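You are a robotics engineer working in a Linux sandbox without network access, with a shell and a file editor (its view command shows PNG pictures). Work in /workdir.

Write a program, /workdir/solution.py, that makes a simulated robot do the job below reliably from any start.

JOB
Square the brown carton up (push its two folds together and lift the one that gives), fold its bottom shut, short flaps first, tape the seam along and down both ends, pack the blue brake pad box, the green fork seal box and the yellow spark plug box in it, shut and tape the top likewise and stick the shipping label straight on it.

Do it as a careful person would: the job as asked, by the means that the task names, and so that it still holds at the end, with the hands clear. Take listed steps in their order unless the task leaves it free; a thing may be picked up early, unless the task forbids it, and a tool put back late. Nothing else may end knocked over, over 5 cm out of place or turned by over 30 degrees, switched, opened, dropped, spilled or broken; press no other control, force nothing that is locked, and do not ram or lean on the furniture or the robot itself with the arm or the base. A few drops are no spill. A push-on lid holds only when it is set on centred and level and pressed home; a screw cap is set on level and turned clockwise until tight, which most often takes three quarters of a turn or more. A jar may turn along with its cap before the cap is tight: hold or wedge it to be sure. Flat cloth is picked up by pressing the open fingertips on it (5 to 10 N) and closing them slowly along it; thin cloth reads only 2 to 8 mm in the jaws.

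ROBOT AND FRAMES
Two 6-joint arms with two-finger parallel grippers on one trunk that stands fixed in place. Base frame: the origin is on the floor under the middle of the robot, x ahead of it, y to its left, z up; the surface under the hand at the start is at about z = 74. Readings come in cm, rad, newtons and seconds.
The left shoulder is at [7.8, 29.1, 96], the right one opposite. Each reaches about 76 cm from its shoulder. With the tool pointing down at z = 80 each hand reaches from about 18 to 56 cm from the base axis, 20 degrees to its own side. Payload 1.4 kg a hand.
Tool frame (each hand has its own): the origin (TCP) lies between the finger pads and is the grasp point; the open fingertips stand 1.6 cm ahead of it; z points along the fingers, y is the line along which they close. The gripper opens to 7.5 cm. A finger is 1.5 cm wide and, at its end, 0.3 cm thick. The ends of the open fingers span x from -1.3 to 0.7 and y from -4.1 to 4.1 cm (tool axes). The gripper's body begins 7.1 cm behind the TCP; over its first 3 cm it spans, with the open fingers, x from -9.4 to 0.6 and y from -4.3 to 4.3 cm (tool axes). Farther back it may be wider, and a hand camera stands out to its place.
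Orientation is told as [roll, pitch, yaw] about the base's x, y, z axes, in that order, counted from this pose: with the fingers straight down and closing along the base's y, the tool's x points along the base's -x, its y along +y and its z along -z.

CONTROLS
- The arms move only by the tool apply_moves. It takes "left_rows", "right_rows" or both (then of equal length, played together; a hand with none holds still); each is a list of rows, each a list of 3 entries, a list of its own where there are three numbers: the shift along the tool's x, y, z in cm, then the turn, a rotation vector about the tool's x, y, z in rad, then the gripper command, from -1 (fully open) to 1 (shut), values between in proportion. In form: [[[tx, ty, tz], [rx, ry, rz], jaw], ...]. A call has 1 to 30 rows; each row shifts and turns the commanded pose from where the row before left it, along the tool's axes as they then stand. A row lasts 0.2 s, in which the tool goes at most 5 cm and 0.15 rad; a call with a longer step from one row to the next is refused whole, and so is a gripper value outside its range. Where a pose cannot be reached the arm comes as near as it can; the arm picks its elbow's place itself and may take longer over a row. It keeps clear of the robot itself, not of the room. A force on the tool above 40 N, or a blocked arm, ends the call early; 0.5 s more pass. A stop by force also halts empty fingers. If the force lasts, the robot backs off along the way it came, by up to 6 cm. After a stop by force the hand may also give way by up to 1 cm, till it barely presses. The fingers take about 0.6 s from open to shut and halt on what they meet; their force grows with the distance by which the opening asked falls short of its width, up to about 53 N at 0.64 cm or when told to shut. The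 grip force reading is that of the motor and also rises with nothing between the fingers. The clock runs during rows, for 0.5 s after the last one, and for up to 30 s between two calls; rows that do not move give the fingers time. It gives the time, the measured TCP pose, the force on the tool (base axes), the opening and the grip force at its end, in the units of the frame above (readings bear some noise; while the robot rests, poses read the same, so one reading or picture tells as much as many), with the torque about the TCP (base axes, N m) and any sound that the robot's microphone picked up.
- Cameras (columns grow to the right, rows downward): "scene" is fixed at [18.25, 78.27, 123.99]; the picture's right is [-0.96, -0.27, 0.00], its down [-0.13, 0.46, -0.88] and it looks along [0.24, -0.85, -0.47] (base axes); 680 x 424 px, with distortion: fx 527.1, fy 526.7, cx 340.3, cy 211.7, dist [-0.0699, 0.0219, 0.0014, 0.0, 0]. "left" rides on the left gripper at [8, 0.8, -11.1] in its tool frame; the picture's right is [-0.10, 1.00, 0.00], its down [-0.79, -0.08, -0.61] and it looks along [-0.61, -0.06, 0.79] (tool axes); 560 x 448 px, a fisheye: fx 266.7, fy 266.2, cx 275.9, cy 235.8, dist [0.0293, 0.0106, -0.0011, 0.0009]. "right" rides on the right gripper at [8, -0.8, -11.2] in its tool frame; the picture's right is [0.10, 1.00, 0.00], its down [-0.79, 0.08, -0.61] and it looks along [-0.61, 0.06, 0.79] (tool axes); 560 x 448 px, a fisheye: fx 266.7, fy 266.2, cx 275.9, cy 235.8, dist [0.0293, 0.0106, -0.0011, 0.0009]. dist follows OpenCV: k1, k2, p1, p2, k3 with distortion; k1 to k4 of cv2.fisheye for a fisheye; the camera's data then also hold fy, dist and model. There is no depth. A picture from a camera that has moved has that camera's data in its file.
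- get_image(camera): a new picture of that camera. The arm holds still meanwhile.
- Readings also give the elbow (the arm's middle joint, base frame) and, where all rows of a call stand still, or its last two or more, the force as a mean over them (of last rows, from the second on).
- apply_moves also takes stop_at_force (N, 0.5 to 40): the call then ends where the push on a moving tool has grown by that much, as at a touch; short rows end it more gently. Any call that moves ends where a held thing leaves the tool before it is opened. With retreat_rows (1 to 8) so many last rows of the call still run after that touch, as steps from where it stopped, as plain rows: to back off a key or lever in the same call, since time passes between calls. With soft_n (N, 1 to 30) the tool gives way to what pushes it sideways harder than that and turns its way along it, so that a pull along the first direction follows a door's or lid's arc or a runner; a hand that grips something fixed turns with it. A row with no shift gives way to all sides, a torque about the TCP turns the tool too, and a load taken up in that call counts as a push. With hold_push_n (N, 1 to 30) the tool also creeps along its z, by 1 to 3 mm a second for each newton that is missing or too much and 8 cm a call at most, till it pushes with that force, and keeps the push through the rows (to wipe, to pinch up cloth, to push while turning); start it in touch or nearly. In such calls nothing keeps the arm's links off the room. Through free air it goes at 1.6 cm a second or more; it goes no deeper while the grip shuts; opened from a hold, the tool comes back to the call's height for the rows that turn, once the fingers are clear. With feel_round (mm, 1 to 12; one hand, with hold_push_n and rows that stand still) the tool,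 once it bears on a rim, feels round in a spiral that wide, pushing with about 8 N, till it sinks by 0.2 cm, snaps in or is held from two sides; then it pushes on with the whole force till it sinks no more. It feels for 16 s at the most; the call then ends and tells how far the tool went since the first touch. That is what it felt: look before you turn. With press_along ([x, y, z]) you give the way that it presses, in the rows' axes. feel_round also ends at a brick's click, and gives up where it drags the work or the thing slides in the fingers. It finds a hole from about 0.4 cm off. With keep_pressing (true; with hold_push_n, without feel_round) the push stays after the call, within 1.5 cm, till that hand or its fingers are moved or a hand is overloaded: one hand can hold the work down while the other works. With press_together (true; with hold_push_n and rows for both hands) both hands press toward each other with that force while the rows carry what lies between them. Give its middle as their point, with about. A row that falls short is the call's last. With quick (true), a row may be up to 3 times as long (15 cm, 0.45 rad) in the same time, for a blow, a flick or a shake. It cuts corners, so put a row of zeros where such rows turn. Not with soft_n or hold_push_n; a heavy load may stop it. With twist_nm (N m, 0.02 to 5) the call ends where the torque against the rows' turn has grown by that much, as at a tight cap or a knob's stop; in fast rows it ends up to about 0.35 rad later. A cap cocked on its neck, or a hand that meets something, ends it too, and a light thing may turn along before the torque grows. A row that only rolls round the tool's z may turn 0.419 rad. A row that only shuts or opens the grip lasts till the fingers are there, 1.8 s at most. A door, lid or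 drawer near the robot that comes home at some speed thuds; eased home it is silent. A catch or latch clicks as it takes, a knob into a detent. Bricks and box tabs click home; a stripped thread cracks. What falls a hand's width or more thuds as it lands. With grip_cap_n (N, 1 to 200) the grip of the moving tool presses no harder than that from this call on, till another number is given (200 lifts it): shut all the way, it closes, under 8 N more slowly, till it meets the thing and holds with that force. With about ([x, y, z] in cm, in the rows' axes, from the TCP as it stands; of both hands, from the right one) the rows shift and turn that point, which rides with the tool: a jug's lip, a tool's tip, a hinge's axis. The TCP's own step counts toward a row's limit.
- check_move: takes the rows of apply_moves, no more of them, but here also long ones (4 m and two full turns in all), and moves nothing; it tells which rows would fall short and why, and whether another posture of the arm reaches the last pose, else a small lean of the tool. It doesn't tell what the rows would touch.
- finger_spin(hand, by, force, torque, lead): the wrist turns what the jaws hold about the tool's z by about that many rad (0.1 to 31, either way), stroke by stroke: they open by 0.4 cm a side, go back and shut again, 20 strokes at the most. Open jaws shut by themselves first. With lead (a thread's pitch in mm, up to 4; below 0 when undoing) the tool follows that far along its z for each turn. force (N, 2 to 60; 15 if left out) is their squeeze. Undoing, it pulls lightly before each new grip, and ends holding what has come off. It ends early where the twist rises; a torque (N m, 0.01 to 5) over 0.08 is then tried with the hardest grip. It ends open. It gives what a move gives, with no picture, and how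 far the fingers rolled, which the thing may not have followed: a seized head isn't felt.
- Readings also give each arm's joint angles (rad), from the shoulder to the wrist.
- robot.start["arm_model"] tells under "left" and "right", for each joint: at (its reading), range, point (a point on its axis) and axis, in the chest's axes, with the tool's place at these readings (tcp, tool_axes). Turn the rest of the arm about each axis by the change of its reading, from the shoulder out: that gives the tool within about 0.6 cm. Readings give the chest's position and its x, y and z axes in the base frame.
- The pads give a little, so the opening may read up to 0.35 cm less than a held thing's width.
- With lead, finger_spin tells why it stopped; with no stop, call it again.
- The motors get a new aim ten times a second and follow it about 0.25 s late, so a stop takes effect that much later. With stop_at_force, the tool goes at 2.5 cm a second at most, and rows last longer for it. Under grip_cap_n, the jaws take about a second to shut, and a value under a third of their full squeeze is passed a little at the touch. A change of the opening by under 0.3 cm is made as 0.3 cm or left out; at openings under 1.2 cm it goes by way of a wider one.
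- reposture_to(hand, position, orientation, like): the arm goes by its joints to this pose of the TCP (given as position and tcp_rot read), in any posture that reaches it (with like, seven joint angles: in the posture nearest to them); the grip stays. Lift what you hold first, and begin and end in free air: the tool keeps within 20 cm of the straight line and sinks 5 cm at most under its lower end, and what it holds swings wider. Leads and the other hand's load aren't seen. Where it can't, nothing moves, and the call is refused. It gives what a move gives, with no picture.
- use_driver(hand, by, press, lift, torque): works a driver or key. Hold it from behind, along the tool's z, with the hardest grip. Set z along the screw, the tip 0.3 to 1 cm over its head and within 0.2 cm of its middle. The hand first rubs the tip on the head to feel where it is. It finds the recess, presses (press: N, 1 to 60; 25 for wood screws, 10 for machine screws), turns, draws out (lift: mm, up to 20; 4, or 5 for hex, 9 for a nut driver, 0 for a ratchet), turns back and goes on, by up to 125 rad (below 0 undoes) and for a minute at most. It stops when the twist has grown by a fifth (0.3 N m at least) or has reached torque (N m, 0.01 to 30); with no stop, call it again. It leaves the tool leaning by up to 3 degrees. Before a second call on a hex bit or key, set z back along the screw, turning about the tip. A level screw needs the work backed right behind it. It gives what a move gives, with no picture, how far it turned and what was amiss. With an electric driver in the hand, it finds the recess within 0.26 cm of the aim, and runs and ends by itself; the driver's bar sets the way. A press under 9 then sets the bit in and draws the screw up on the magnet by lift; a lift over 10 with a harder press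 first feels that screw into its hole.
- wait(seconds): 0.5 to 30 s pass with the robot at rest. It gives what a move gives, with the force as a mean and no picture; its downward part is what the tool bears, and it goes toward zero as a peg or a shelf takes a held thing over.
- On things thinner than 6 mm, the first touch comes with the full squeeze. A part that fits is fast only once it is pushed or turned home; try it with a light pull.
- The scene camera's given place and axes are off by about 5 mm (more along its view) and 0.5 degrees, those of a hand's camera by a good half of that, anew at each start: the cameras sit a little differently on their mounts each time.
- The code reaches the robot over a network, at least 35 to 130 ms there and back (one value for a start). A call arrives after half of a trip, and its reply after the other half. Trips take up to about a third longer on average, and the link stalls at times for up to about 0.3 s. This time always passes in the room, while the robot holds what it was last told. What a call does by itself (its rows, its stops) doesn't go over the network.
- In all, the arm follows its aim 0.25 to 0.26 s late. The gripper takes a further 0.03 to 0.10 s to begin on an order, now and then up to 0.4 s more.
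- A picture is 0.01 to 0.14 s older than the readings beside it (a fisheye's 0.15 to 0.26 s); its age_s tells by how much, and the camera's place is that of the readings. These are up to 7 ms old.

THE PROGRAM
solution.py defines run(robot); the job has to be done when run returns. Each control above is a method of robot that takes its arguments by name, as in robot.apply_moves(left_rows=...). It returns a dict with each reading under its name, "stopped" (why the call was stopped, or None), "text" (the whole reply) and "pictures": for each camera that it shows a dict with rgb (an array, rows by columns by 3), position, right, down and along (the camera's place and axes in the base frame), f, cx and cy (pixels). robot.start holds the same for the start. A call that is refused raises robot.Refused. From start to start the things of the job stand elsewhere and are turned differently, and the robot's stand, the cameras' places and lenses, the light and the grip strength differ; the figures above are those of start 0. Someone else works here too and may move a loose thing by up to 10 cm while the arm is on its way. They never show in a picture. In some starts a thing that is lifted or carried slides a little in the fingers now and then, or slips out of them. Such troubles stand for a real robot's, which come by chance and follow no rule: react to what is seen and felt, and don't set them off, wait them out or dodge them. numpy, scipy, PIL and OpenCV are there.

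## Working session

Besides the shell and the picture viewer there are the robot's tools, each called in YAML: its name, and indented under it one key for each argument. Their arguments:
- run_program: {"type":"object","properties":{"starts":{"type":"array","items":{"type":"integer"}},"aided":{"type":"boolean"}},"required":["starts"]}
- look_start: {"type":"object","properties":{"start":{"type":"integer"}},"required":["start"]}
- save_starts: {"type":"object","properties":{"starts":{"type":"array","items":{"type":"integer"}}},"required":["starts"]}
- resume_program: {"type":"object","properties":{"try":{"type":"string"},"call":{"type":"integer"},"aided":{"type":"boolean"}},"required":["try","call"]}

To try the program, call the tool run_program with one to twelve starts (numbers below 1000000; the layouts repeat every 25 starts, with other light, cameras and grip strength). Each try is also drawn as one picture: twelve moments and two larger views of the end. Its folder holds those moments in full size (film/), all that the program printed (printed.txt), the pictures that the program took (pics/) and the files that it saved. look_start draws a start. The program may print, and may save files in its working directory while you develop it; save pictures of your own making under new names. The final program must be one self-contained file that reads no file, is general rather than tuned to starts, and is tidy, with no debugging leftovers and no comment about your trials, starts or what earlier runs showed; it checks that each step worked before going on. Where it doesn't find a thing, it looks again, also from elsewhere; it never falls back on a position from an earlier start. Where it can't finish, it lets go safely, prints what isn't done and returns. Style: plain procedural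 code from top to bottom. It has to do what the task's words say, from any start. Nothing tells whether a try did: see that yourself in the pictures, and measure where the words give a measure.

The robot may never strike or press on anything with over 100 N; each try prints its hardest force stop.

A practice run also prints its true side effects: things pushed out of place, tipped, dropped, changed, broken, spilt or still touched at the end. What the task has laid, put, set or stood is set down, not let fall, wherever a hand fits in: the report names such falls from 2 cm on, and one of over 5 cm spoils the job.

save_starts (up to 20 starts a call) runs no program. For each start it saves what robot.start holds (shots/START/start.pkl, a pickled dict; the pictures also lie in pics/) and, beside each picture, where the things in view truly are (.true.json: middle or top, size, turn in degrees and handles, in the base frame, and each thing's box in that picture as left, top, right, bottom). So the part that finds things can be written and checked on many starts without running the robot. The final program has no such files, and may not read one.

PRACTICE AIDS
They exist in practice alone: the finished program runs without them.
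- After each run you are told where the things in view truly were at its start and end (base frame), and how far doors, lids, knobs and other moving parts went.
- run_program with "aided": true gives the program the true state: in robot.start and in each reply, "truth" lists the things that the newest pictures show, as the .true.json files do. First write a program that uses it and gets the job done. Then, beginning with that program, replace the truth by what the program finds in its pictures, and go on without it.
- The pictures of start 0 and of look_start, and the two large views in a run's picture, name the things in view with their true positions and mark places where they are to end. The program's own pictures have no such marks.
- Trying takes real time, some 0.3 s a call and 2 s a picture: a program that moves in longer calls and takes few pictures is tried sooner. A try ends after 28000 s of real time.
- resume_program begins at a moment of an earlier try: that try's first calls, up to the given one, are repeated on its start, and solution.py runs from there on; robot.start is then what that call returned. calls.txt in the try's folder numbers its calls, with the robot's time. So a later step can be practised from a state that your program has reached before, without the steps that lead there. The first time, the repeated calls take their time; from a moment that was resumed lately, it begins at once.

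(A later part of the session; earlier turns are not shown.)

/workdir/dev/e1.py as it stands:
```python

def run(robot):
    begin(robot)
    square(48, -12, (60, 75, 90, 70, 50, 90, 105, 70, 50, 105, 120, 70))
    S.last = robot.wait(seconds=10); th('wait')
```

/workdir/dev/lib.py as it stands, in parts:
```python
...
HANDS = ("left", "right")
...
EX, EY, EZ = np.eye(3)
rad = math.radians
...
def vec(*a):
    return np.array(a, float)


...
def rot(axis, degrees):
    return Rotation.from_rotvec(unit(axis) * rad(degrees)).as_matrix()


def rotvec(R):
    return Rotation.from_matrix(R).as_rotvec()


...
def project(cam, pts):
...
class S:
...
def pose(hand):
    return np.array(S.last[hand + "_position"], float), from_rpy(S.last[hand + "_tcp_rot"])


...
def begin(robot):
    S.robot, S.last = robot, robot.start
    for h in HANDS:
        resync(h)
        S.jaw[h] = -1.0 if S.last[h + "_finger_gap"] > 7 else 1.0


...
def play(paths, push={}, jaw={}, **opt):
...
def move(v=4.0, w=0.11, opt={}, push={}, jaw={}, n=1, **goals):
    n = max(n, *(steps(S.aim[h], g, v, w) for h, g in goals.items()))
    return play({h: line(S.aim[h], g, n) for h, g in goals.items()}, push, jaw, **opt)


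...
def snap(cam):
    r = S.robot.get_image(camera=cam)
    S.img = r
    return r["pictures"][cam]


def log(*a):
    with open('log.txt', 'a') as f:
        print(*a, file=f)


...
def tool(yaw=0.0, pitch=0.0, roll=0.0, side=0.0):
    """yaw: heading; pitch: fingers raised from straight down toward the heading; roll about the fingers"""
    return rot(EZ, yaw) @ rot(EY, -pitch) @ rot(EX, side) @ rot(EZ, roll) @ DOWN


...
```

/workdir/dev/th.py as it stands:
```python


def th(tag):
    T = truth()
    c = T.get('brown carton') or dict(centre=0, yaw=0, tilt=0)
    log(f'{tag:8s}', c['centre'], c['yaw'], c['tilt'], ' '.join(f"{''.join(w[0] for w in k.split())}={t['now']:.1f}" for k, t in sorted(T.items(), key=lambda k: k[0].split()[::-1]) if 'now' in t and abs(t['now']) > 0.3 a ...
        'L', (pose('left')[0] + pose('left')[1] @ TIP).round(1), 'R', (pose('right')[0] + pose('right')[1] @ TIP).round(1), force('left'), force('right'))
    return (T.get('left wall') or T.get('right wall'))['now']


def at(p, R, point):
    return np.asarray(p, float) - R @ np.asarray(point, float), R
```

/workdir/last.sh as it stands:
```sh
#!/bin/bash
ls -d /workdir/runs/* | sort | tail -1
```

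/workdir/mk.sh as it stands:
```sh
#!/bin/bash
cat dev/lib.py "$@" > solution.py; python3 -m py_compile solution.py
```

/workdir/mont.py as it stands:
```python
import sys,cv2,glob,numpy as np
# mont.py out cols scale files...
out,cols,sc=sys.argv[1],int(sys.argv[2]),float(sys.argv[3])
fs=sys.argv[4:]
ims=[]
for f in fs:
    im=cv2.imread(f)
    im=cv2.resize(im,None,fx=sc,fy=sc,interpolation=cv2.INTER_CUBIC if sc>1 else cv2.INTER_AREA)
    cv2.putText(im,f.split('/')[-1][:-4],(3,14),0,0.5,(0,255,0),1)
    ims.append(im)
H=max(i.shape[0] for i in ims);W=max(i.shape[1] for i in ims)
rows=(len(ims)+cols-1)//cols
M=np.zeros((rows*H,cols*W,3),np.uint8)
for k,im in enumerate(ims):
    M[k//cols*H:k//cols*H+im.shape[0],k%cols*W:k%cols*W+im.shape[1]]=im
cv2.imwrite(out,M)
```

View /workdir/v/a.png

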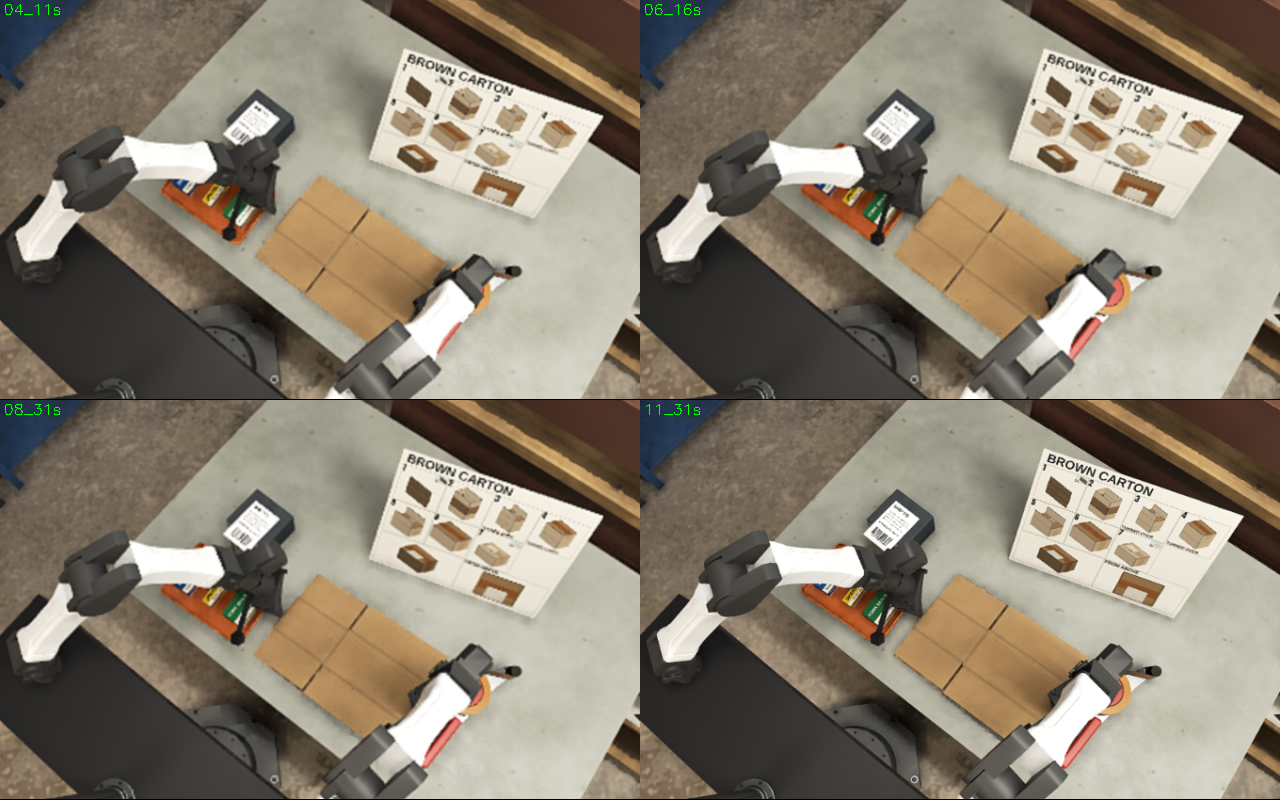

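```bash
cd /workdir; cat > dev/sq.py <<'EOF'


def pt(h, point):
    p, R = pose(h)
    return p + R @ point


def square(xc, yc, over=(90,), gap=0.75):
    S.jaw['left'] = 1
    S.jaw['right'] = 1 - gap / 3.75
    RL = tool(25, 5, 0, -40)
    PL = vec(0.6, 0, 1.6)
    RR = lambda s: tool(-20, 4, 0, s)
    PR = vec(0.6, -gap / 2, 1.6)
    x = xc - 2
    s0 = 45
    move(left=at((x, yc+12, 84), RL, PL), right=at((x, yc-28.5, 84), RR(s0), PR))
    move(v=1.5, left=at((x, yc+12, 76.5), RL, PL), right=at((x, yc-28.5, 76.5), RR(s0), PR)); th('above')
    move(v=0.3, left=at((x, yc+12, 73.3), RL, PL), right=at((x, yc-28.5, 73.3), RR(s0), PR))
    zl, zr = pt('left', PL)[2], pt('right', PR)[2]
    log('table', pt('left', PL), pt('right', PR), S.last['right_finger_gap'])
    move(n=4, left=at((x, yc+12, zl), RL, PL), right=at((x, yc-28.5, zr), RR(s0), PR), push=dict(left=(0, 0, -6), right=(0, 2, -2.5)))
    ya = pt('left', PL)[1] + 0.7
    move(v=0.4, right=at((x, ya-37, zr), RR(s0), PR), push=dict(right=(0, 6, -2.5))); th('in')
    for F, z in ((14, 0.2), (24, 0.8), (24, 2.5)):
        move(n=4, left=S.aim['left'], right=at((x, ya-37, zr + z), RR(s0), PR), push=dict(left=(0, -F * 0.8, -7), right=(0, F, 0.03 * F))); th('F')
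    by = ya - 22
    arc = lambda a, r=15.0: at((x, by - r * math.cos(rad(a)) - 0.8, zr - 0.5 + r * math.sin(rad(a))), RR(s0), PR)
    move(n=4, left=S.aim['left'], right=arc(18), push=dict(left=(0, -8, -6), right=(0, 8, 1)))
    if th('a18') < 5:
        return
    def sweep(a0, a1):
        n = int(abs(a1 - a0) / 4) + 1
        play(dict(right=[arc(a) for a in np.linspace(a0, a1, n + 1)[1:]])); th('a%d' % a1)
    move(n=5, left=S.aim['left'], right=arc(30), push=dict(left=(0, -4, -5), right=(0, 4, 1))); th('a30')
    move(n=5, left=S.aim['left'], right=arc(45), push=dict(left=(0, -1, -5), right=(0, 1, 1))); th('a45')
    a = 45
    for b in over:
        sweep(a, b); a = b
EOF
./mk.sh dev/th.py dev/sq.py dev/e1.py
```

```text
(no output)
```

run_program:
  starts: [9,34]
  aided: true

```text
start 9: the program ran to its end; ended at 28 s after 10 calls; force stops 0; side effects: none; picture: runs/025_start9/film.png
truly, at the start (base frame, cm): brown carton middle [48.0, -12.0, 74.2], turned -90.0 degrees; blue brake pad box middle [41.7, 22.9, 75.8], turned 3.0 degrees; brown carton inside top [43.5, -12.0, 81.8], turned -90.0 degrees; green fork seal box middle [42.2, 8.1, 75.7], turned 2.0 degrees; yellow spark plug box middle [42.5, 15.5, 75.7], turned 4.0 degrees; shipping label middle [58.4, 17.4, 81.5], turned -93.0 degrees; brown carton left bottom flap middle [39.5, -8.5, 74.8], turned to 0.0 degrees (shut 90.0, open 0.0); brown carton front bottom flap middle [39.1, -12.0, 74.2], turned to 0.0 degrees (shut 90.0, open 0.0); brown carton back bottom flap middle [39.1, -27.0, 75.1], turned to 0.0 degrees (shut 90.0, open 0.0); brown carton left wall middle [48.0, -8.5, 74.8], turned to 2.0 degrees (shut 90.0, open 0.0); brown carton back wall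 middle [48.0, -27.0, 75.1], turned to 178.0 degrees (shut 90.0, open 0.0); brown carton left top flap middle [56.5, -8.5, 74.8], turned to 0.0 degrees (shut 90.0, open 0.0); brown carton front top flap middle [56.9, -12.0, 74.2], turned to 0.0 degrees (shut 90.0, open 0.0); brown carton back top flap middle [56.9, -27.0, 75.1], turned to 0.0 degrees (shut 90.0, open 0.0); orange spares tray middle [42.1, 15.5, 74.7], turned -87.0 degrees
truly, at the end (base frame, cm): brown carton middle [45.2, -15.3, 74.2], turned -78.0 degrees; blue brake pad box middle [41.7, 22.9, 75.8], turned 3.0 degrees; brown carton inside top [40.9, -16.3, 81.9], turned -78.0 degrees; green fork seal box middle [42.2, 8.1, 75.7], turned 2.0 degrees; yellow spark plug box middle [42.5, 15.5, 75.7], turned 4.0 degrees; shipping label middle [58.4, 17.4, 81.5], turned -93.0 degrees; brown carton back wall middle [48.4, -29.9, 75.1], turned to 178.0 degrees (shut 90.0, open 0.0); brown carton left wall middle [44.5, -11.9, 74.9], turned to 2.0 degrees (shut 90.0, open 0.0); brown carton back bottom flap middle [39.8, -31.8, 75.1], turned to 0.1 degrees (shut 90.0, open 0.0); brown carton left top flap middle [52.8, -10.1, 74.9], turned to 0.0 degrees (shut 90.0, open 0.0); brown carton left bottom flap middle [36.2, -13.7, 74.9], turned to 0.0 degrees (shut 90.0, open 0.0); brown carton back top flap middle [57.1, -28.0, 75.1], turned to 0.0 degrees (shut 90.0, open 0.0); brown carton front top flap middle [53.9, -13.4, 74.2], turned to 0.0 degrees (shut 90.0, open 0.0); orange spares tray middle [42.1, 15.5, 74.7], turned -87.0 degrees; red tape gun middle [54.7, -44.1, 76.9], turned -15.0 degrees; brown carton front bottom flap middle [36.6, -17.2, 74.2], turned to 0.0 degrees (shut 90.0, open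 0.0)
truly, parts that move: brown carton left bottom flap turns from 90 (shut) to 0 (open) degrees: 0 at the start, 0 to 0 on the way, 0 at the end; brown carton front bottom flap turns from 90 (shut) to 0 (open) degrees: 0 at the start, 0 to 0 on the way, 0 at the end; brown carton back bottom flap turns from 90 (shut) to 0 (open) degrees: 0 at the start, 0 to 0.1 on the way, 0.1 at the end; brown carton left wall turns from 90 (shut) to 0 (open) degrees: 2 at the start, 2 to 2 on the way, 2 at the end; brown carton back wall turns from 90 (shut) to 0 (open) degrees: 178 at the start, 178 to 178 on the way, 178 at the end; brown carton left top flap turns from 90 (shut) to 0 (open) degrees: 0 at the start, 0 to 0 on the way, 0 at the end; brown carton front top flap turns from 90 (shut) to 0 (open) degrees: 0 at the start, 0 to 0 on the way, 0 at the end; brown carton back top flap turns from 90 (shut) to 0 (open) degrees: 0 at the start, 0 to 0 on the way, 0 at the end

start 34: the program ran to its end; ended at 28 s after 10 calls; force stops 0; side effects: none; picture: runs/025_start34/film.png
truly, at the start (base frame, cm): brown carton middle [48.0, -12.0, 74.2], turned -90.0 degrees; blue brake pad box middle [41.7, 22.9, 75.8], turned 3.0 degrees; brown carton inside top [43.5, -12.0, 81.8], turned -90.0 degrees; green fork seal box middle [42.2, 8.0, 75.7], turned 2.0 degrees; yellow spark plug box middle [42.5, 15.5, 75.7], turned 4.0 degrees; shipping label middle [58.4, 17.3, 81.5], turned -93.0 degrees; brown carton front bottom flap middle [39.1, -12.0, 74.2], turned to 0.0 degrees (shut 90.0, open 0.0); brown carton left bottom flap middle [39.5, -8.5, 74.8], turned to 0.0 degrees (shut 90.0, open 0.0); brown carton back bottom flap middle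 [39.1, -27.0, 75.1], turned to 0.0 degrees (shut 90.0, open 0.0); brown carton left wall middle [48.0, -8.5, 74.8], turned to 2.0 degrees (shut 90.0, open 0.0); brown carton right bottom flap middle [39.5, -30.5, 74.4], turned to -0.0 degrees (shut 90.0, open 0.0); brown carton back wall middle [48.0, -27.0, 75.1], turned to 178.0 degrees (shut 90.0, open 0.0); brown carton right wall middle [48.0, -30.5, 74.4], turned to 2.0 degrees (shut 90.0, open 0.0); brown carton left top flap middle [56.5, -8.5, 74.8], turned to 0.0 degrees (shut 90.0, open 0.0); brown carton front top flap middle [56.9, -12.0, 74.2], turned to 0.0 degrees (shut 90.0, open 0.0); brown carton back top flap middle [56.9, -27.0, 75.1], turned to 0.0 degrees (shut 90.0, open 0.0)
truly, at the end (base frame, cm): brown carton middle [45.4, -15.2, 74.2], turned -77.0 degrees; blue brake pad box middle [41.7, 22.9, 75.8], turned 3.0 degrees; brown carton inside top [41.0, -16.3, 81.9], turned -77.0 degrees; green fork seal box middle [42.2, 8.0, 75.7], turned 2.0 degrees; yellow spark plug box middle [42.5, 15.5, 75.7], turned 4.0 degrees; shipping label middle [58.4, 17.3, 81.5], turned -93.0 degrees; brown carton back wall middle [48.7, -29.8, 75.1], turned to 178.0 degrees (shut 90.0, open 0.0); brown carton back bottom flap middle [40.0, -31.8, 75.1], turned to 0.1 degrees (shut 90.0, open 0.0); brown carton right bottom flap middle [41.2, -35.2, 74.4], turned to 0.0 degrees (shut 90.0, open 0.0); brown carton left wall middle [44.6, -11.8, 74.9], turned to 2.0 degrees (shut 90.0, open 0.0); brown carton left top flap middle [52.8, -9.9, 74.9], turned to 0.0 degrees (shut 90.0, open 0.0); brown carton left bottom flap middle [36.3, -13.7, 74.9], turned to 0.0 degrees (shut 90.0, open 0.0); brown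 carton back top flap middle [57.4, -27.8, 75.1], turned to 0.0 degrees (shut 90.0, open 0.0); brown carton front top flap middle [54.0, -13.2, 74.2], turned to 0.0 degrees (shut 90.0, open 0.0); orange spares tray middle [42.1, 15.4, 74.7], turned -87.0 degrees; red tape gun middle [55.0, -43.9, 76.9], turned -17.0 degrees
truly, parts that move: brown carton front bottom flap turns from 90 (shut) to 0 (open) degrees: 0 at the start, 0 to 0 on the way, 0 at the end; brown carton left bottom flap turns from 90 (shut) to 0 (open) degrees: 0 at the start, 0 to 0 on the way, 0 at the end; brown carton back bottom flap turns from 90 (shut) to 0 (open) degrees: 0 at the start, 0 to 0.1 on the way, 0.1 at the end; brown carton left wall turns from 90 (shut) to 0 (open) degrees: 2 at the start, 2 to 2 on the way, 2 at the end; brown carton right bottom flap turns from 90 (shut) to 0 (open) degrees: -0 at the start, -0 to -0 on the way, 0 at the end; brown carton back wall turns from 90 (shut) to 0 (open) degrees: 178 at the start, 178 to 178 on the way, 178 at the end; brown carton right wall turns from 90 (shut) to 0 (open) degrees: 2 at the start, 2 to 2 on the way, 2 at the end; brown carton left top flap turns from 90 (shut) to 0 (open) degrees: 0 at the start, 0 to 0 on the way, 0 at the end
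```

```bash
cd /workdir; tail -n 40 runs/025*/log.txt
```

```text
==> runs/025_start34/log.txt <==
above    [48.0, -12.0, 74.2] -90.0 0 lw=2.0 L [46.4  0.2 76.4] R [ 46.6 -40.8  76.7] [ 0.2 -0.8  2.3] [0.1 0.4 2. ]
table [45.7  -0.36 75.25] [ 46.38 -40.12  76.1 ] 0.65
in       [47.5, -11.6, 74.2] -87.0 0 lw=2.0 L [46.5  0.1 75.4] R [ 46.2 -34.9  76.6] [ 2.3 -1.3  3.2] [ 1.3 -4.1  1. ]
F        [46.2, -12.8, 74.2] -82.0 0 lw=2.0 L [44.4 -2.4 75.8] R [ 45.3 -30.8  78.8] [0.3 0.4 0.2] [ 2.9 -2.4 -2.1]
F        [45.3, -15.2, 74.8] -77.0 3 lw=2.0 L [42.6 -5.  77. ] R [ 44.  -26.9  81.5] [-0.4  1.4  0.5] [ 2.1 -2.3 -1.6]
F        [45.3, -15.2, 74.9] -77.0 3 lw=2.0 L [42.6 -5.1 77.1] R [ 44.3 -26.9  83.5] [-0.2  1.8 -0.1] [ 1.3 -1.2 -1.9]
a18      [45.4, -15.2, 74.2] -77.0 0 lw=2.0 L [44.4 -2.3 75.8] R [ 46.  -32.   82.9] [ 0.3 -0.4  0.3] [ 0.   0.  -1.9]
wait     [45.4, -15.2, 74.2] -77.0 0 lw=2.0 L [44.4 -2.  75.6] R [ 46.1 -32.3  82.9] [-0.2  0.9  0.7] [ 0.1 -0.2 -0.7]

==> runs/025_start9/log.txt <==
above    [48.0, -12.0, 74.2] -90.0 0 lw=2.0 L [46.3  0.2 76.2] R [ 46.7 -40.9  76.8] [0.2 0.3 1.1] [-0.3 -0.1 -0.3]
table [45.69 -0.43 75.25] [ 46.44 -40.26  76.15] 0.74
in       [47.7, -11.6, 74.2] -88.0 0 lw=2.0 L [46.5  0.  75.4] R [ 46.1 -34.9  76.7] [ 2.4 -1.8  4.8] [ 1.7 -3.1  1.5]
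F        [46.2, -13.0, 74.2] -81.0 0 lw=2.0 L [44.4 -2.6 75.7] R [ 45.3 -30.7  78.8] [ 0.2 -0.4  1.8] [ 2.  -1.8 -1. ]
F        [45.2, -15.3, 74.9] -78.0 3 lw=2.0 L [42.7 -5.1 77.1] R [ 43.8 -26.9  81.7] [ 0.3  0.7 -0.2] [ 2.3 -1.5 -2.2]
F        [45.2, -15.4, 74.9] -77.0 3 lw=2.0 L [42.7 -5.2 77.1] R [ 44.1 -26.8  83.5] [-0.4  1.2  1.2] [ 0.1 -0.5 -1.9]
a18      [45.2, -15.3, 74.2] -78.0 0 lw=2.0 L [44.5 -2.3 75.9] R [ 46.  -32.   83.1] [ 0.5 -0.6  0.2] [ 0.4  0.3 -1.8]
wait     [45.2, -15.3, 74.2] -78.0 0 lw=2.0 L [44.5 -2.1 75.7] R [ 46.2 -32.3  83. ] [0.7 0.7 0.2] [ 1.  -1.  -1.4]
```

```bash
cd /workdir; cat > dev/e1.py <<'EOF'

def run(robot):
    begin(robot)
    xc, yc = 48, -12
    S.jaw['left'] = 1
    RL = tool(25, 5, 0, -40)
    PL = vec(0.6, 0, 1.6)
    x = xc - 2
    move(left=at((x, yc+12, 84), RL, PL))
    for dy in (12, 13, 14):
        move(v=1.5, left=at((x, yc+dy, 76.5), RL, PL)); th('above')
        move(v=0.3, left=at((x, yc+dy, 73.3), RL, PL)); th('down')
        log(pt('left', PL), np.degrees(rotvec(pose('left')[1] @ RL.T)))
        snap('left')
    snap('scene')
EOF
./mk.sh dev/th.py dev/sq.py dev/e1.py
```

```text
(no output)
```

run_program:
  starts: [9]
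  aided: true

```text
start 9: the program ran to its end; ended at 16 s after 11 calls; force stops 0; side effects: pc tray is still touched; picture: runs/026_start9/film.png
truly, at the start (base frame, cm): brown carton middle [48.0, -12.0, 74.2], turned -90.0 degrees; blue brake pad box middle [41.7, 22.9, 75.8], turned 3.0 degrees; brown carton inside top [43.5, -12.0, 81.8], turned -90.0 degrees; green fork seal box middle [42.2, 8.1, 75.7], turned 2.0 degrees; yellow spark plug box middle [42.5, 15.5, 75.7], turned 4.0 degrees; shipping label middle [58.4, 17.4, 81.5], turned -93.0 degrees; brown carton left bottom flap middle [39.5, -8.5, 74.8], turned to 0.0 degrees (shut 90.0, open 0.0); brown carton front bottom flap middle [39.1, -12.0, 74.2], turned to 0.0 degrees (shut 90.0, open 0.0); brown carton back bottom flap middle [39.1, -27.0, 75.1], turned to 0.0 degrees (shut 90.0, open 0.0); brown carton left wall middle [48.0, -8.5, 74.8], turned to 2.0 degrees (shut 90.0, open 0.0); brown carton back wall middle [48.0, -27.0, 75.1], turned to 178.0 degrees (shut 90.0, open 0.0); brown carton left top flap middle [56.5, -8.5, 74.8], turned to 0.0 degrees (shut 90.0, open 0.0); brown carton front top flap middle [56.9, -12.0, 74.2], turned to 0.0 degrees (shut 90.0, open 0.0); brown carton back top flap middle [56.9, -27.0, 75.1], turned to 0.0 degrees (shut 90.0, open 0.0); orange spares tray middle [42.1, 15.5, 74.7], turned -87.0 degrees
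truly, at the end (base frame, cm): brown carton middle [48.0, -12.0, 74.2], turned -90.0 degrees; blue brake pad box middle [41.7, 23.0, 75.8], turned 3.0 degrees; brown carton inside top [43.5, -12.0, 81.8], turned -90.0 degrees; green fork seal box middle [42.2, 8.2, 75.7], turned 3.0 degrees; yellow spark plug box middle [42.5, 15.5, 75.7], turned 4.0 degrees; shipping label middle [58.4, 17.4, 81.5], turned -93.0 degrees; brown carton left wall middle [48.0, -8.5, 74.8], turned to 2.0 degrees (shut 90.0, open 0.0); brown carton left bottom flap middle [39.5, -8.5, 74.8], turned to 0.0 degrees (shut 90.0, open 0.0); orange spares tray middle [42.1, 15.5, 74.7], turned -87.0 degrees; brown carton left top flap middle [56.5, -8.5, 74.8], turned to 0.0 degrees (shut 90.0, open 0.0); brown carton front bottom flap middle [39.1, -12.0, 74.2], turned to 0.0 degrees (shut 90.0, open 0.0); brown carton front top flap middle [56.9, -12.0, 74.2], turned to 0.0 degrees (shut 90.0, open 0.0); label feeder middle [61.0, 17.2, 77.7], turned -93.0 degrees; brown carton back bottom flap middle [39.1, -27.0, 75.1], turned to 0.0 degrees (shut 90.0, open 0.0); brown carton back wall middle [48.0, -27.0, 75.1], turned to 178.0 degrees (shut 90.0, open 0.0); brown carton back top flap middle [56.9, -27.0, 75.1], turned to 0.0 degrees (shut 90.0, open 0.0)
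truly, parts that move: brown carton left bottom flap turns from 90 (shut) to 0 (open) degrees: 0 at the start, 0 to 0 on the way, 0 at the end; brown carton front bottom flap turns from 90 (shut) to 0 (open) degrees: 0 at the start, 0 to 0 on the way, 0 at the end; brown carton back bottom flap turns from 90 (shut) to 0 (open) degrees: 0 at the start, 0 to 0 on the way, 0 at the end; brown carton left wall turns from 90 (shut) to 0 (open) degrees: 2 at the start, 2 to 2 on the way, 2 at the end; brown carton back wall turns from 90 (shut) to 0 (open) degrees: 178 at the start, 178 to 178 on the way, 178 at the end; brown carton left top flap turns from 90 (shut) to 0 (open) degrees: 0 at the start, 0 to 0 on the way, 0 at the end; brown carton front top flap turns from 90 (shut) to 0 (open) degrees: 0 at the start, 0 to 0 on the way, 0 at the end; brown carton back top flap turns from 90 (shut) to 0 (open) degrees: 0 at the start, 0 to 0 on the way, 0 at the end
```

```bash
cd /workdir; d=$(./last.sh); cat $d/log.txt; ls $d/pics; python3 mont.py v/a.png 2 1 $(ls $d/pics/*left.png | tail -3) $(ls $d/pics/*scene.png | tail -1)
```

```text
above    [48.0, -12.0, 74.2] -90.0 0 lw=2.0 L [46.4  0.2 76.3] R [ 31.3 -12.   97.3] [ 0.4 -0.8  0.6] [ 0.5 -0.1  0. ]
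down     [48.0, -12.0, 74.2] -90.0 0 lw=2.0 L [46.4 -0.  75.3] R [ 31.3 -12.   97.3] [-5.2  6.1 12.2] [-0.2  0.8 -0.5]
[45.59 -0.4  75.23] [-2.04  1.04 -0.92]
above    [48.0, -12.0, 74.2] -90.0 0 lw=2.0 L [46.6  1.1 76.7] R [ 31.3 -12.   97.3] [ 2.1 -0.5 -1.3] [0.2 0.1 0.2]
down     [48.0, -12.0, 74.2] -90.0 0 lw=2.0 L [46.7  0.9 75.3] R [ 31.3 -12.   97.3] [-5.3  4.9 10.2] [-0.4  0.2  1. ]
[45.83  0.59 75.25] [-3.01  0.3  -1.7 ]
above    [48.0, -12.0, 74.2] -90.0 0 lw=2.0 L [46.8  2.3 76.8] R [ 31.3 -12.   97.3] [ 3.9 -1.3 -1.8] [0.6 0.2 1.1]
down     [48.0, -12.0, 74.2] -90.0 0 lw=2.0 L [47.3  1.5 75.4] R [ 31.3 -12.   97.3] [-3.7  1.2  7.6] [ 0.1 -0.1 -0.1]
[46.53  1.16 75.33] [-3.35 -2.   -1.63]
000_left.json
000_left.png
000_right.json
000_right.png
000_scene.json
000_scene.png
005_left.json
005_left.png
008_left.json
008_left.png
012_left.json
012_left.png
013_scene.json
013_scene.png
```

View /workdir/v/a.png

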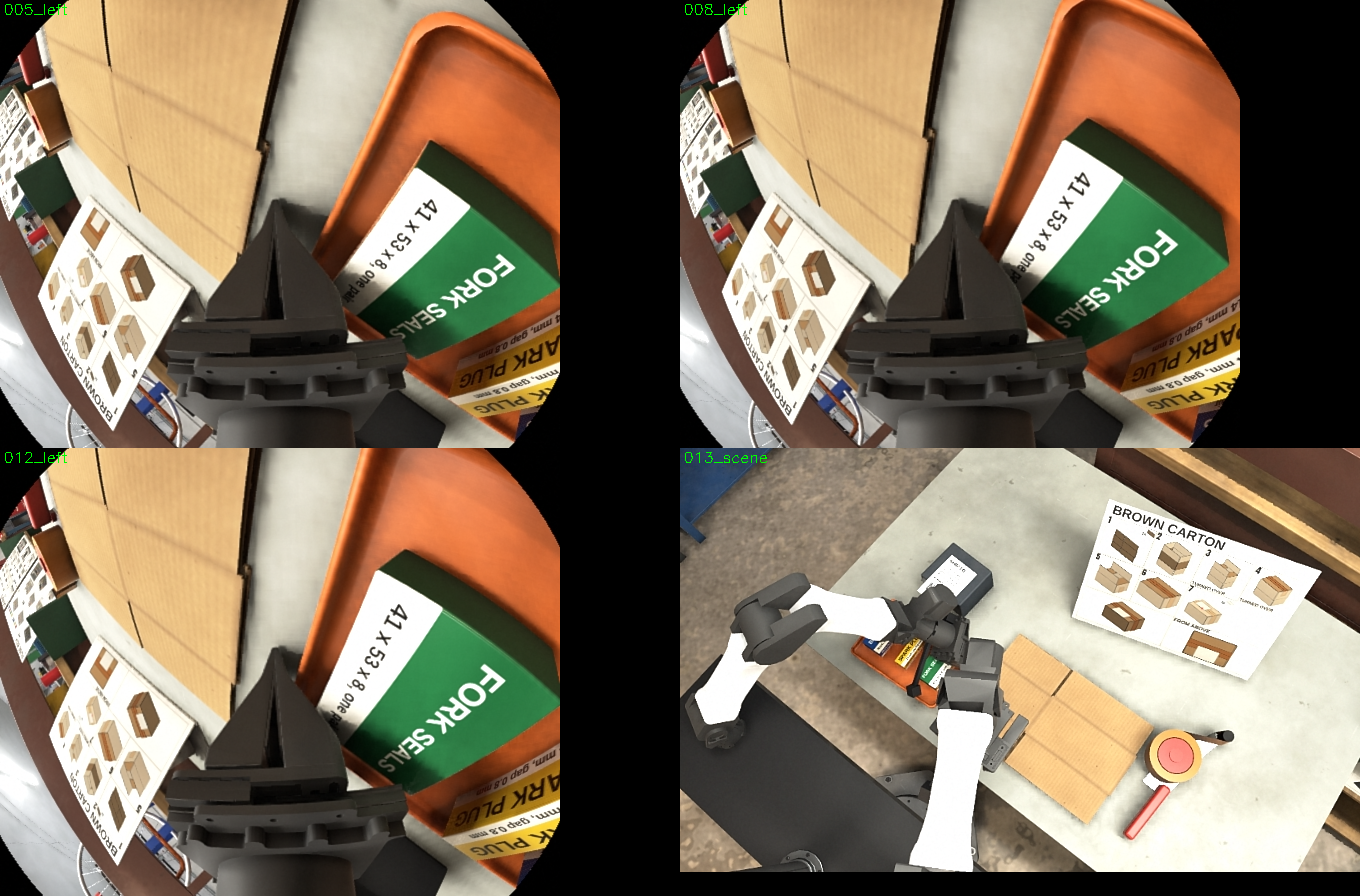

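```bash
cd /workdir; cat > ov.py <<'EOF'
import sys, json, cv2, numpy as np
sys.path.insert(0,'/workdir/dev')
from lib import *
def load(f):
    cam=json.load(open(f[:-4]+'.json')); cam['rgb']=cv2.imread(f)[:,:,::-1].copy(); cam.setdefault('model','pinhole'); return cam
def draw(cam,segs,sc=2,col=(0,255,255),im=None):
    if im is None: im=cv2.resize(cam['rgb'][:,:,::-1],None,fx=sc,fy=sc,interpolation=cv2.INTER_CUBIC)
    for a,b in segs:
        P=(project(cam,np.linspace(a,b,20))+0.5)*sc-0.5
        cv2.polylines(im,[np.round(P*16).astype(np.int32)],False,col,1,cv2.LINE_AA,4)
    return im
def box(c,size,yaw):
    R=rot(EZ,yaw); P=lambda *s: np.array(c)+R@(np.array(s)*size/2)
    out=[]
    for i in range(3):
        for a in (-1,1):
            for b in (-1,1):
                s=[a,b]; s.insert(i,-1); t=[a,b]; t.insert(i,1); out.append((P(*s),P(*t)))
    return out
EOF
cat > t8.py <<'EOF'
from ov import *
cam=load('runs/026_start9/pics/005_left.png'); print({k:v for k,v in cam.items() if k!='rgb'})
segs=box((42.2,8.1,75.7),vec(7.5,5.6,2.6),2)+box((48,-8.5,74.5),vec(10.1,15,0.4),0)+box((48,-19.5,74.5),vec(24.4,37,0.01),0)
cv2.imwrite('v/a.png',draw(cam,segs))
EOF
python3 t8.py
```

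```text
{'position': [34.67, 4.65, 83.85], 'right': [-0.1845, 0.7362, -0.6511], 'down': [0.5506, 0.6262, 0.5521], 'along': [0.8142, -0.2566, -0.5209], 'f': 266.7, 'cx': 275.9, 'cy': 235.8, 'fy': 266.2, 'dist': [0.0293, 0.0106, -0.0011, 0.0009], 'model': 'fisheye', 'age_s': 0.2}
```

View /workdir/v/a.png

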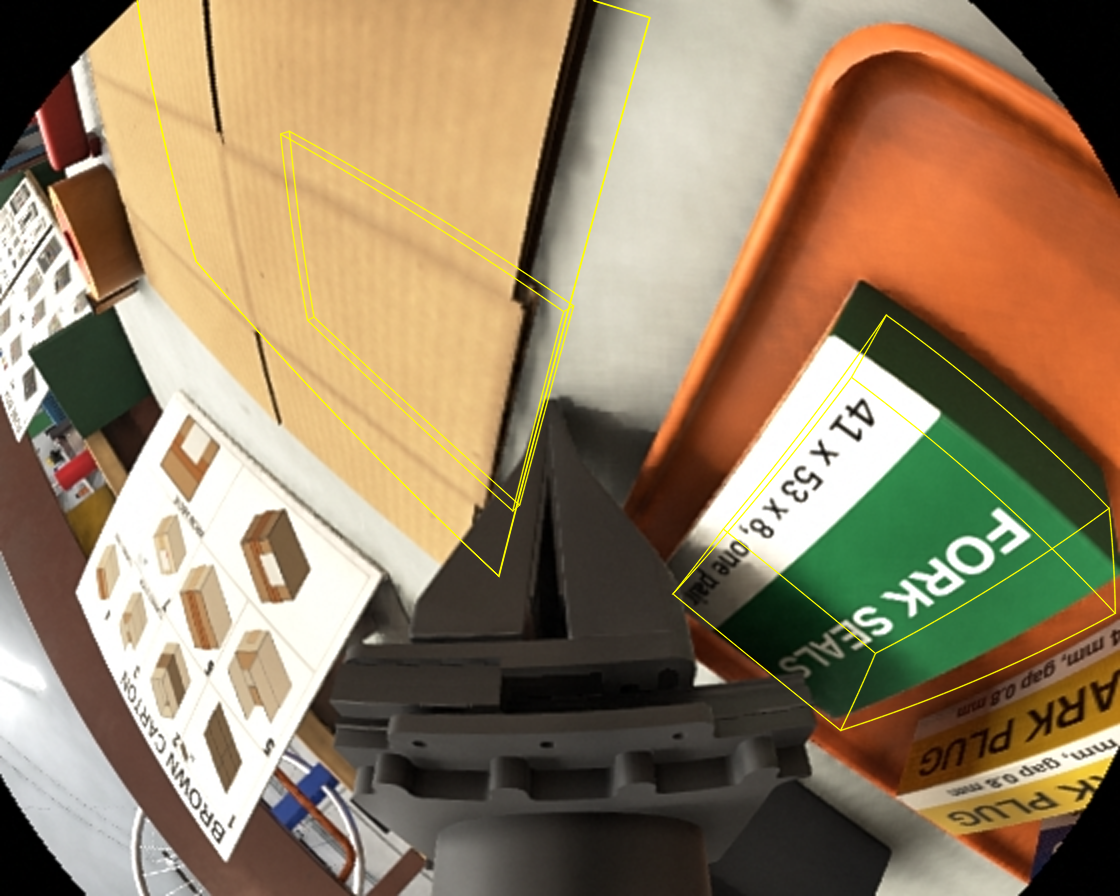

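```bash
cd /workdir; cat > t8.py <<'EOF'
from ov import *
cam=load('runs/026_start9/pics/005_left.png')
P=np.array([(42.95,-1,74.7),(53.05,-1,74.7),(38.55,5.17,77),(38.55,5.17,74.4),(43.3,-16,75.2),(52.7,-16,75.2),(60.4,-16,75.2)])
px=np.array([(525,301),(482,510),(835,337),(860,282),(219,133),(257,332),(279,422)])/2
tip=vec(45.59,-0.4,75.23)
def moved(x):
    R=Rotation.from_rotvec(x[3:]).as_matrix(); c=dict(cam)
    c['position']=tip+x[:3]+R@(np.array(cam['position'])-tip)
    for k in ('right','down','along'): c[k]=R@np.array(cam[k])
    return c
r=least_squares(lambda x:(project(moved(x),P)-px).ravel(),np.zeros(6))
print(r.x[:3],np.degrees(r.x[3:]),r.fun)
segs=box((42.2,8.1,75.7),vec(7.5,5.6,2.6),2)+box((48,-8.5,74.5),vec(10.1,15,0.4),0)+box((48,-19.5,74.5),vec(24.4,37,0.01),0)
cv2.imwrite('v/a.png',draw(moved(r.x),segs))
EOF
python3 t8.py
```

```text
[ 0.35  0.69 -0.78] [3.86 2.18 0.37] [ 0.29 -2.14 -1.13  0.31 -0.21  0.84  0.94 -0.41  1.29  4.97 -1.58 -4.05 -0.01  0.53]
```

```bash
cd /workdir; cat > pnp.py <<'EOF'
from ov import *
def corners(t):
    if 'size' in t and 'centre' in t and t['name'].endswith(('box','label')) :
        return np.array([p for s in box(t['centre'],np.array(t['size']),t['yaw']) for p in np.linspace(*s,7)])
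def moved(cam,x,tip):
    R=Rotation.from_rotvec(x[3:]).as_matrix(); c=dict(cam)
    c['position']=tip+x[:3]+R@(np.array(cam['position'])-tip)
    for k in ('right','down','along'): c[k]=R@np.array(cam[k])
    return c
EOF
cat > t8.py <<'EOF'
from pnp import *
import pickle
for k in range(6):
    for h in HANDS:
        cam=load(f'shots/{k}/pics/000_{h}.png'); T=json.load(open(f'shots/{k}/pics/000_{h}.true.json'))['things']
        for t in T:
            c=corners(t)
            if c is not None and 'box' in t:
                P=project(cam,c); print(k,h,t['name'][:8],t['box'],(np.r_[P.min(0),P.max(0)]-t['box']).round(1))
for k in range(3):
        cam=load(f'shots/{k}/pics/000_scene.png'); T=json.load(open(f'shots/{k}/pics/000_scene.true.json'))['things']
        for t in T:
            c=corners(t)
            if c is not None and 'box' in t:
                P=project(cam,c); print(k,'scene',t['name'][:8],t['box'],(np.r_[P.min(0),P.max(0)]-t['box']).round(1))
print(cv2.__version__, hasattr(cv2,'SIFT_create'))
EOF
python3 t8.py
```

```text
0 left blue bra [337, 143, 382, 213] [ 2.9 -6.9  2.3 -5.7]
0 left green fo [237, 173, 287, 231] [ 1.5 -9.6  2.5 -9. ]
0 left yellow s [295, 163, 328, 226] [  3.1 -10.1   2.4  -9.5]
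0 left shipping [289, 266, 343, 320] [  2.   -8.5  -0.4 -11.6]
0 right blue bra [441, 195, 486, 251] [-4.3 -2.1 -3.9 -4.5]
0 right green fo [370, 201, 413, 249] [-7.8 -4.1 -5.6 -4.4]
0 right yellow s [412, 200, 443, 253] [-4.1 -3.9 -3.7 -4.4]
1 left blue bra [139, 220, 173, 266] [ 3.1 12.5  9.3 17.3]
1 left green fo [71, 216, 110, 258] [ 3.6 15.2  5.  13.2]
1 left yellow s [108, 220, 137, 267] [ 4.  13.7  5.5 12. ]
1 left shipping [96, 294, 119, 314] [ 6.3 13.9 35.6 26. ]
1 right blue bra [425, 228, 481, 283] [ 6.4 -8.8  4.4 -9.4]
1 right green fo [367, 202, 422, 260] [ 0.6 -3.7  3.5 -5.5]
1 right yellow s [401, 219, 448, 273] [ 5.1 -5.9  3.2 -6.5]
2 left blue bra [90, 209, 141, 266] [2.4 3.2 3.4 0.2]
2 left green fo [46, 228, 87, 268] [3.4 4.2 3.9 2.7]
2 left yellow s [71, 223, 109, 269] [2.3 2.6 4.3 1.4]
2 left shipping [64, 299, 113, 336] [ 6.4  5.4  6.9 -0.8]
2 right blue bra [427, 210, 476, 265] [  4.7 -12.4   4.8 -10.4]
2 right green fo [354, 211, 397, 261] [-2.5 -8.4  2.9 -7.4]
2 right yellow s [397, 212, 431, 266] [  3.8 -10.8   2.8  -8.8]
2 right shipping [321, 310, 336, 344] [ 6.5 -9.2 49.8 -5.2]
3 left blue bra [80, 250, 126, 296] [ -1.3 -12.   -2.7 -13.9]
3 left green fo [139, 244, 174, 281] [ -1.7 -10.7   7.7  -6.6]
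3 left yellow s [110, 246, 147, 289] [ -0.8 -12.7  -1.6 -12.1]
3 right green fo [401, 247, 440, 283] [-2.3 -7.7 -2.2 -8.6]
3 right yellow s [383, 242, 405, 272] [-7.9 -8.9 -2.1  3.3]
4 left blue bra [108, 266, 155, 296] [-7.1  2.4 -1.5  0.7]
4 left green fo [82, 199, 135, 236] [ -9.5   2.8 -10.7   2.8]
4 left yellow s [96, 242, 144, 262] [-8.6  1.2 -8.1  2.2]
4 left shipping [70, 308, 117, 343] [-5.3  5.8 -3.6  0.8]
4 right blue bra [374, 237, 426, 266] [-3.7 16.8 -2.9 18.2]
4 right green fo [403, 168, 456, 209] [ 1.9 19.1  0.7 19.7]
4 right yellow s [387, 212, 436, 232] [-0.8 16.8 -0.8 20.2]
4 right shipping [307, 288, 333, 322] [-7.2 15.6 14.8 13.8]
5 left blue bra [298, 158, 341, 222] [ 3.3 -2.9 -0.5 -2.9]
5 left green fo [196, 158, 241, 212] [1.7 2.8 1.  1. ]
5 left yellow s [258, 160, 277, 220] [ 0.7 -0.9  2.6 -0.2]
5 left shipping [222, 267, 269, 313] [ 4.6  1.5  4.9 -0.6]
5 right blue bra [452, 162, 512, 229] [-2.6  8.5 -6.3  5. ]
5 right green fo [378, 142, 445, 208] [-1.1  4.5 -6.4  3.1]
5 right yellow s [423, 156, 474, 222] [-1.6  7.2 -6.2  3.6]
5 right shipping [401, 266, 432, 289] [-47.7   3.4  -5.2  30.9]
0 scene blue bra [258, 320, 337, 367] [1.8 0.6 1.  0.6]
0 scene green fo [289, 259, 344, 297] [ 1.3  1.  -0.5  0.6]
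0 scene yellow s [272, 293, 337, 322] [0.9 0.9 0.7 0.8]
0 scene shipping [155, 239, 249, 275] [1.8 1.9 0.7 1.4]
1 scene blue bra [276, 209, 301, 229] [-14.1  -2.3  -0.5  -0.5]
1 scene green fo [286, 228, 322, 251] [-0.7 -1.5 -1.  -1.3]
1 scene yellow s [278, 220, 312, 238] [-1.7 -2.4 -1.2 -1.3]
1 scene shipping [328, 193, 371, 211] [-7.6 -1.1 -1.  -1.8]
2 scene blue bra [257, 218, 280, 246] [-27.    1.1  -0.    4.9]
2 scene green fo [290, 235, 337, 267] [-0.5  0.5 -0.1  0.7]
2 scene yellow s [266, 227, 304, 256] [-0.1  0.6  0.   1. ]
2 scene shipping [335, 192, 395, 213] [-1.6  0.9  0.   0.2]
4.12.0 True
```

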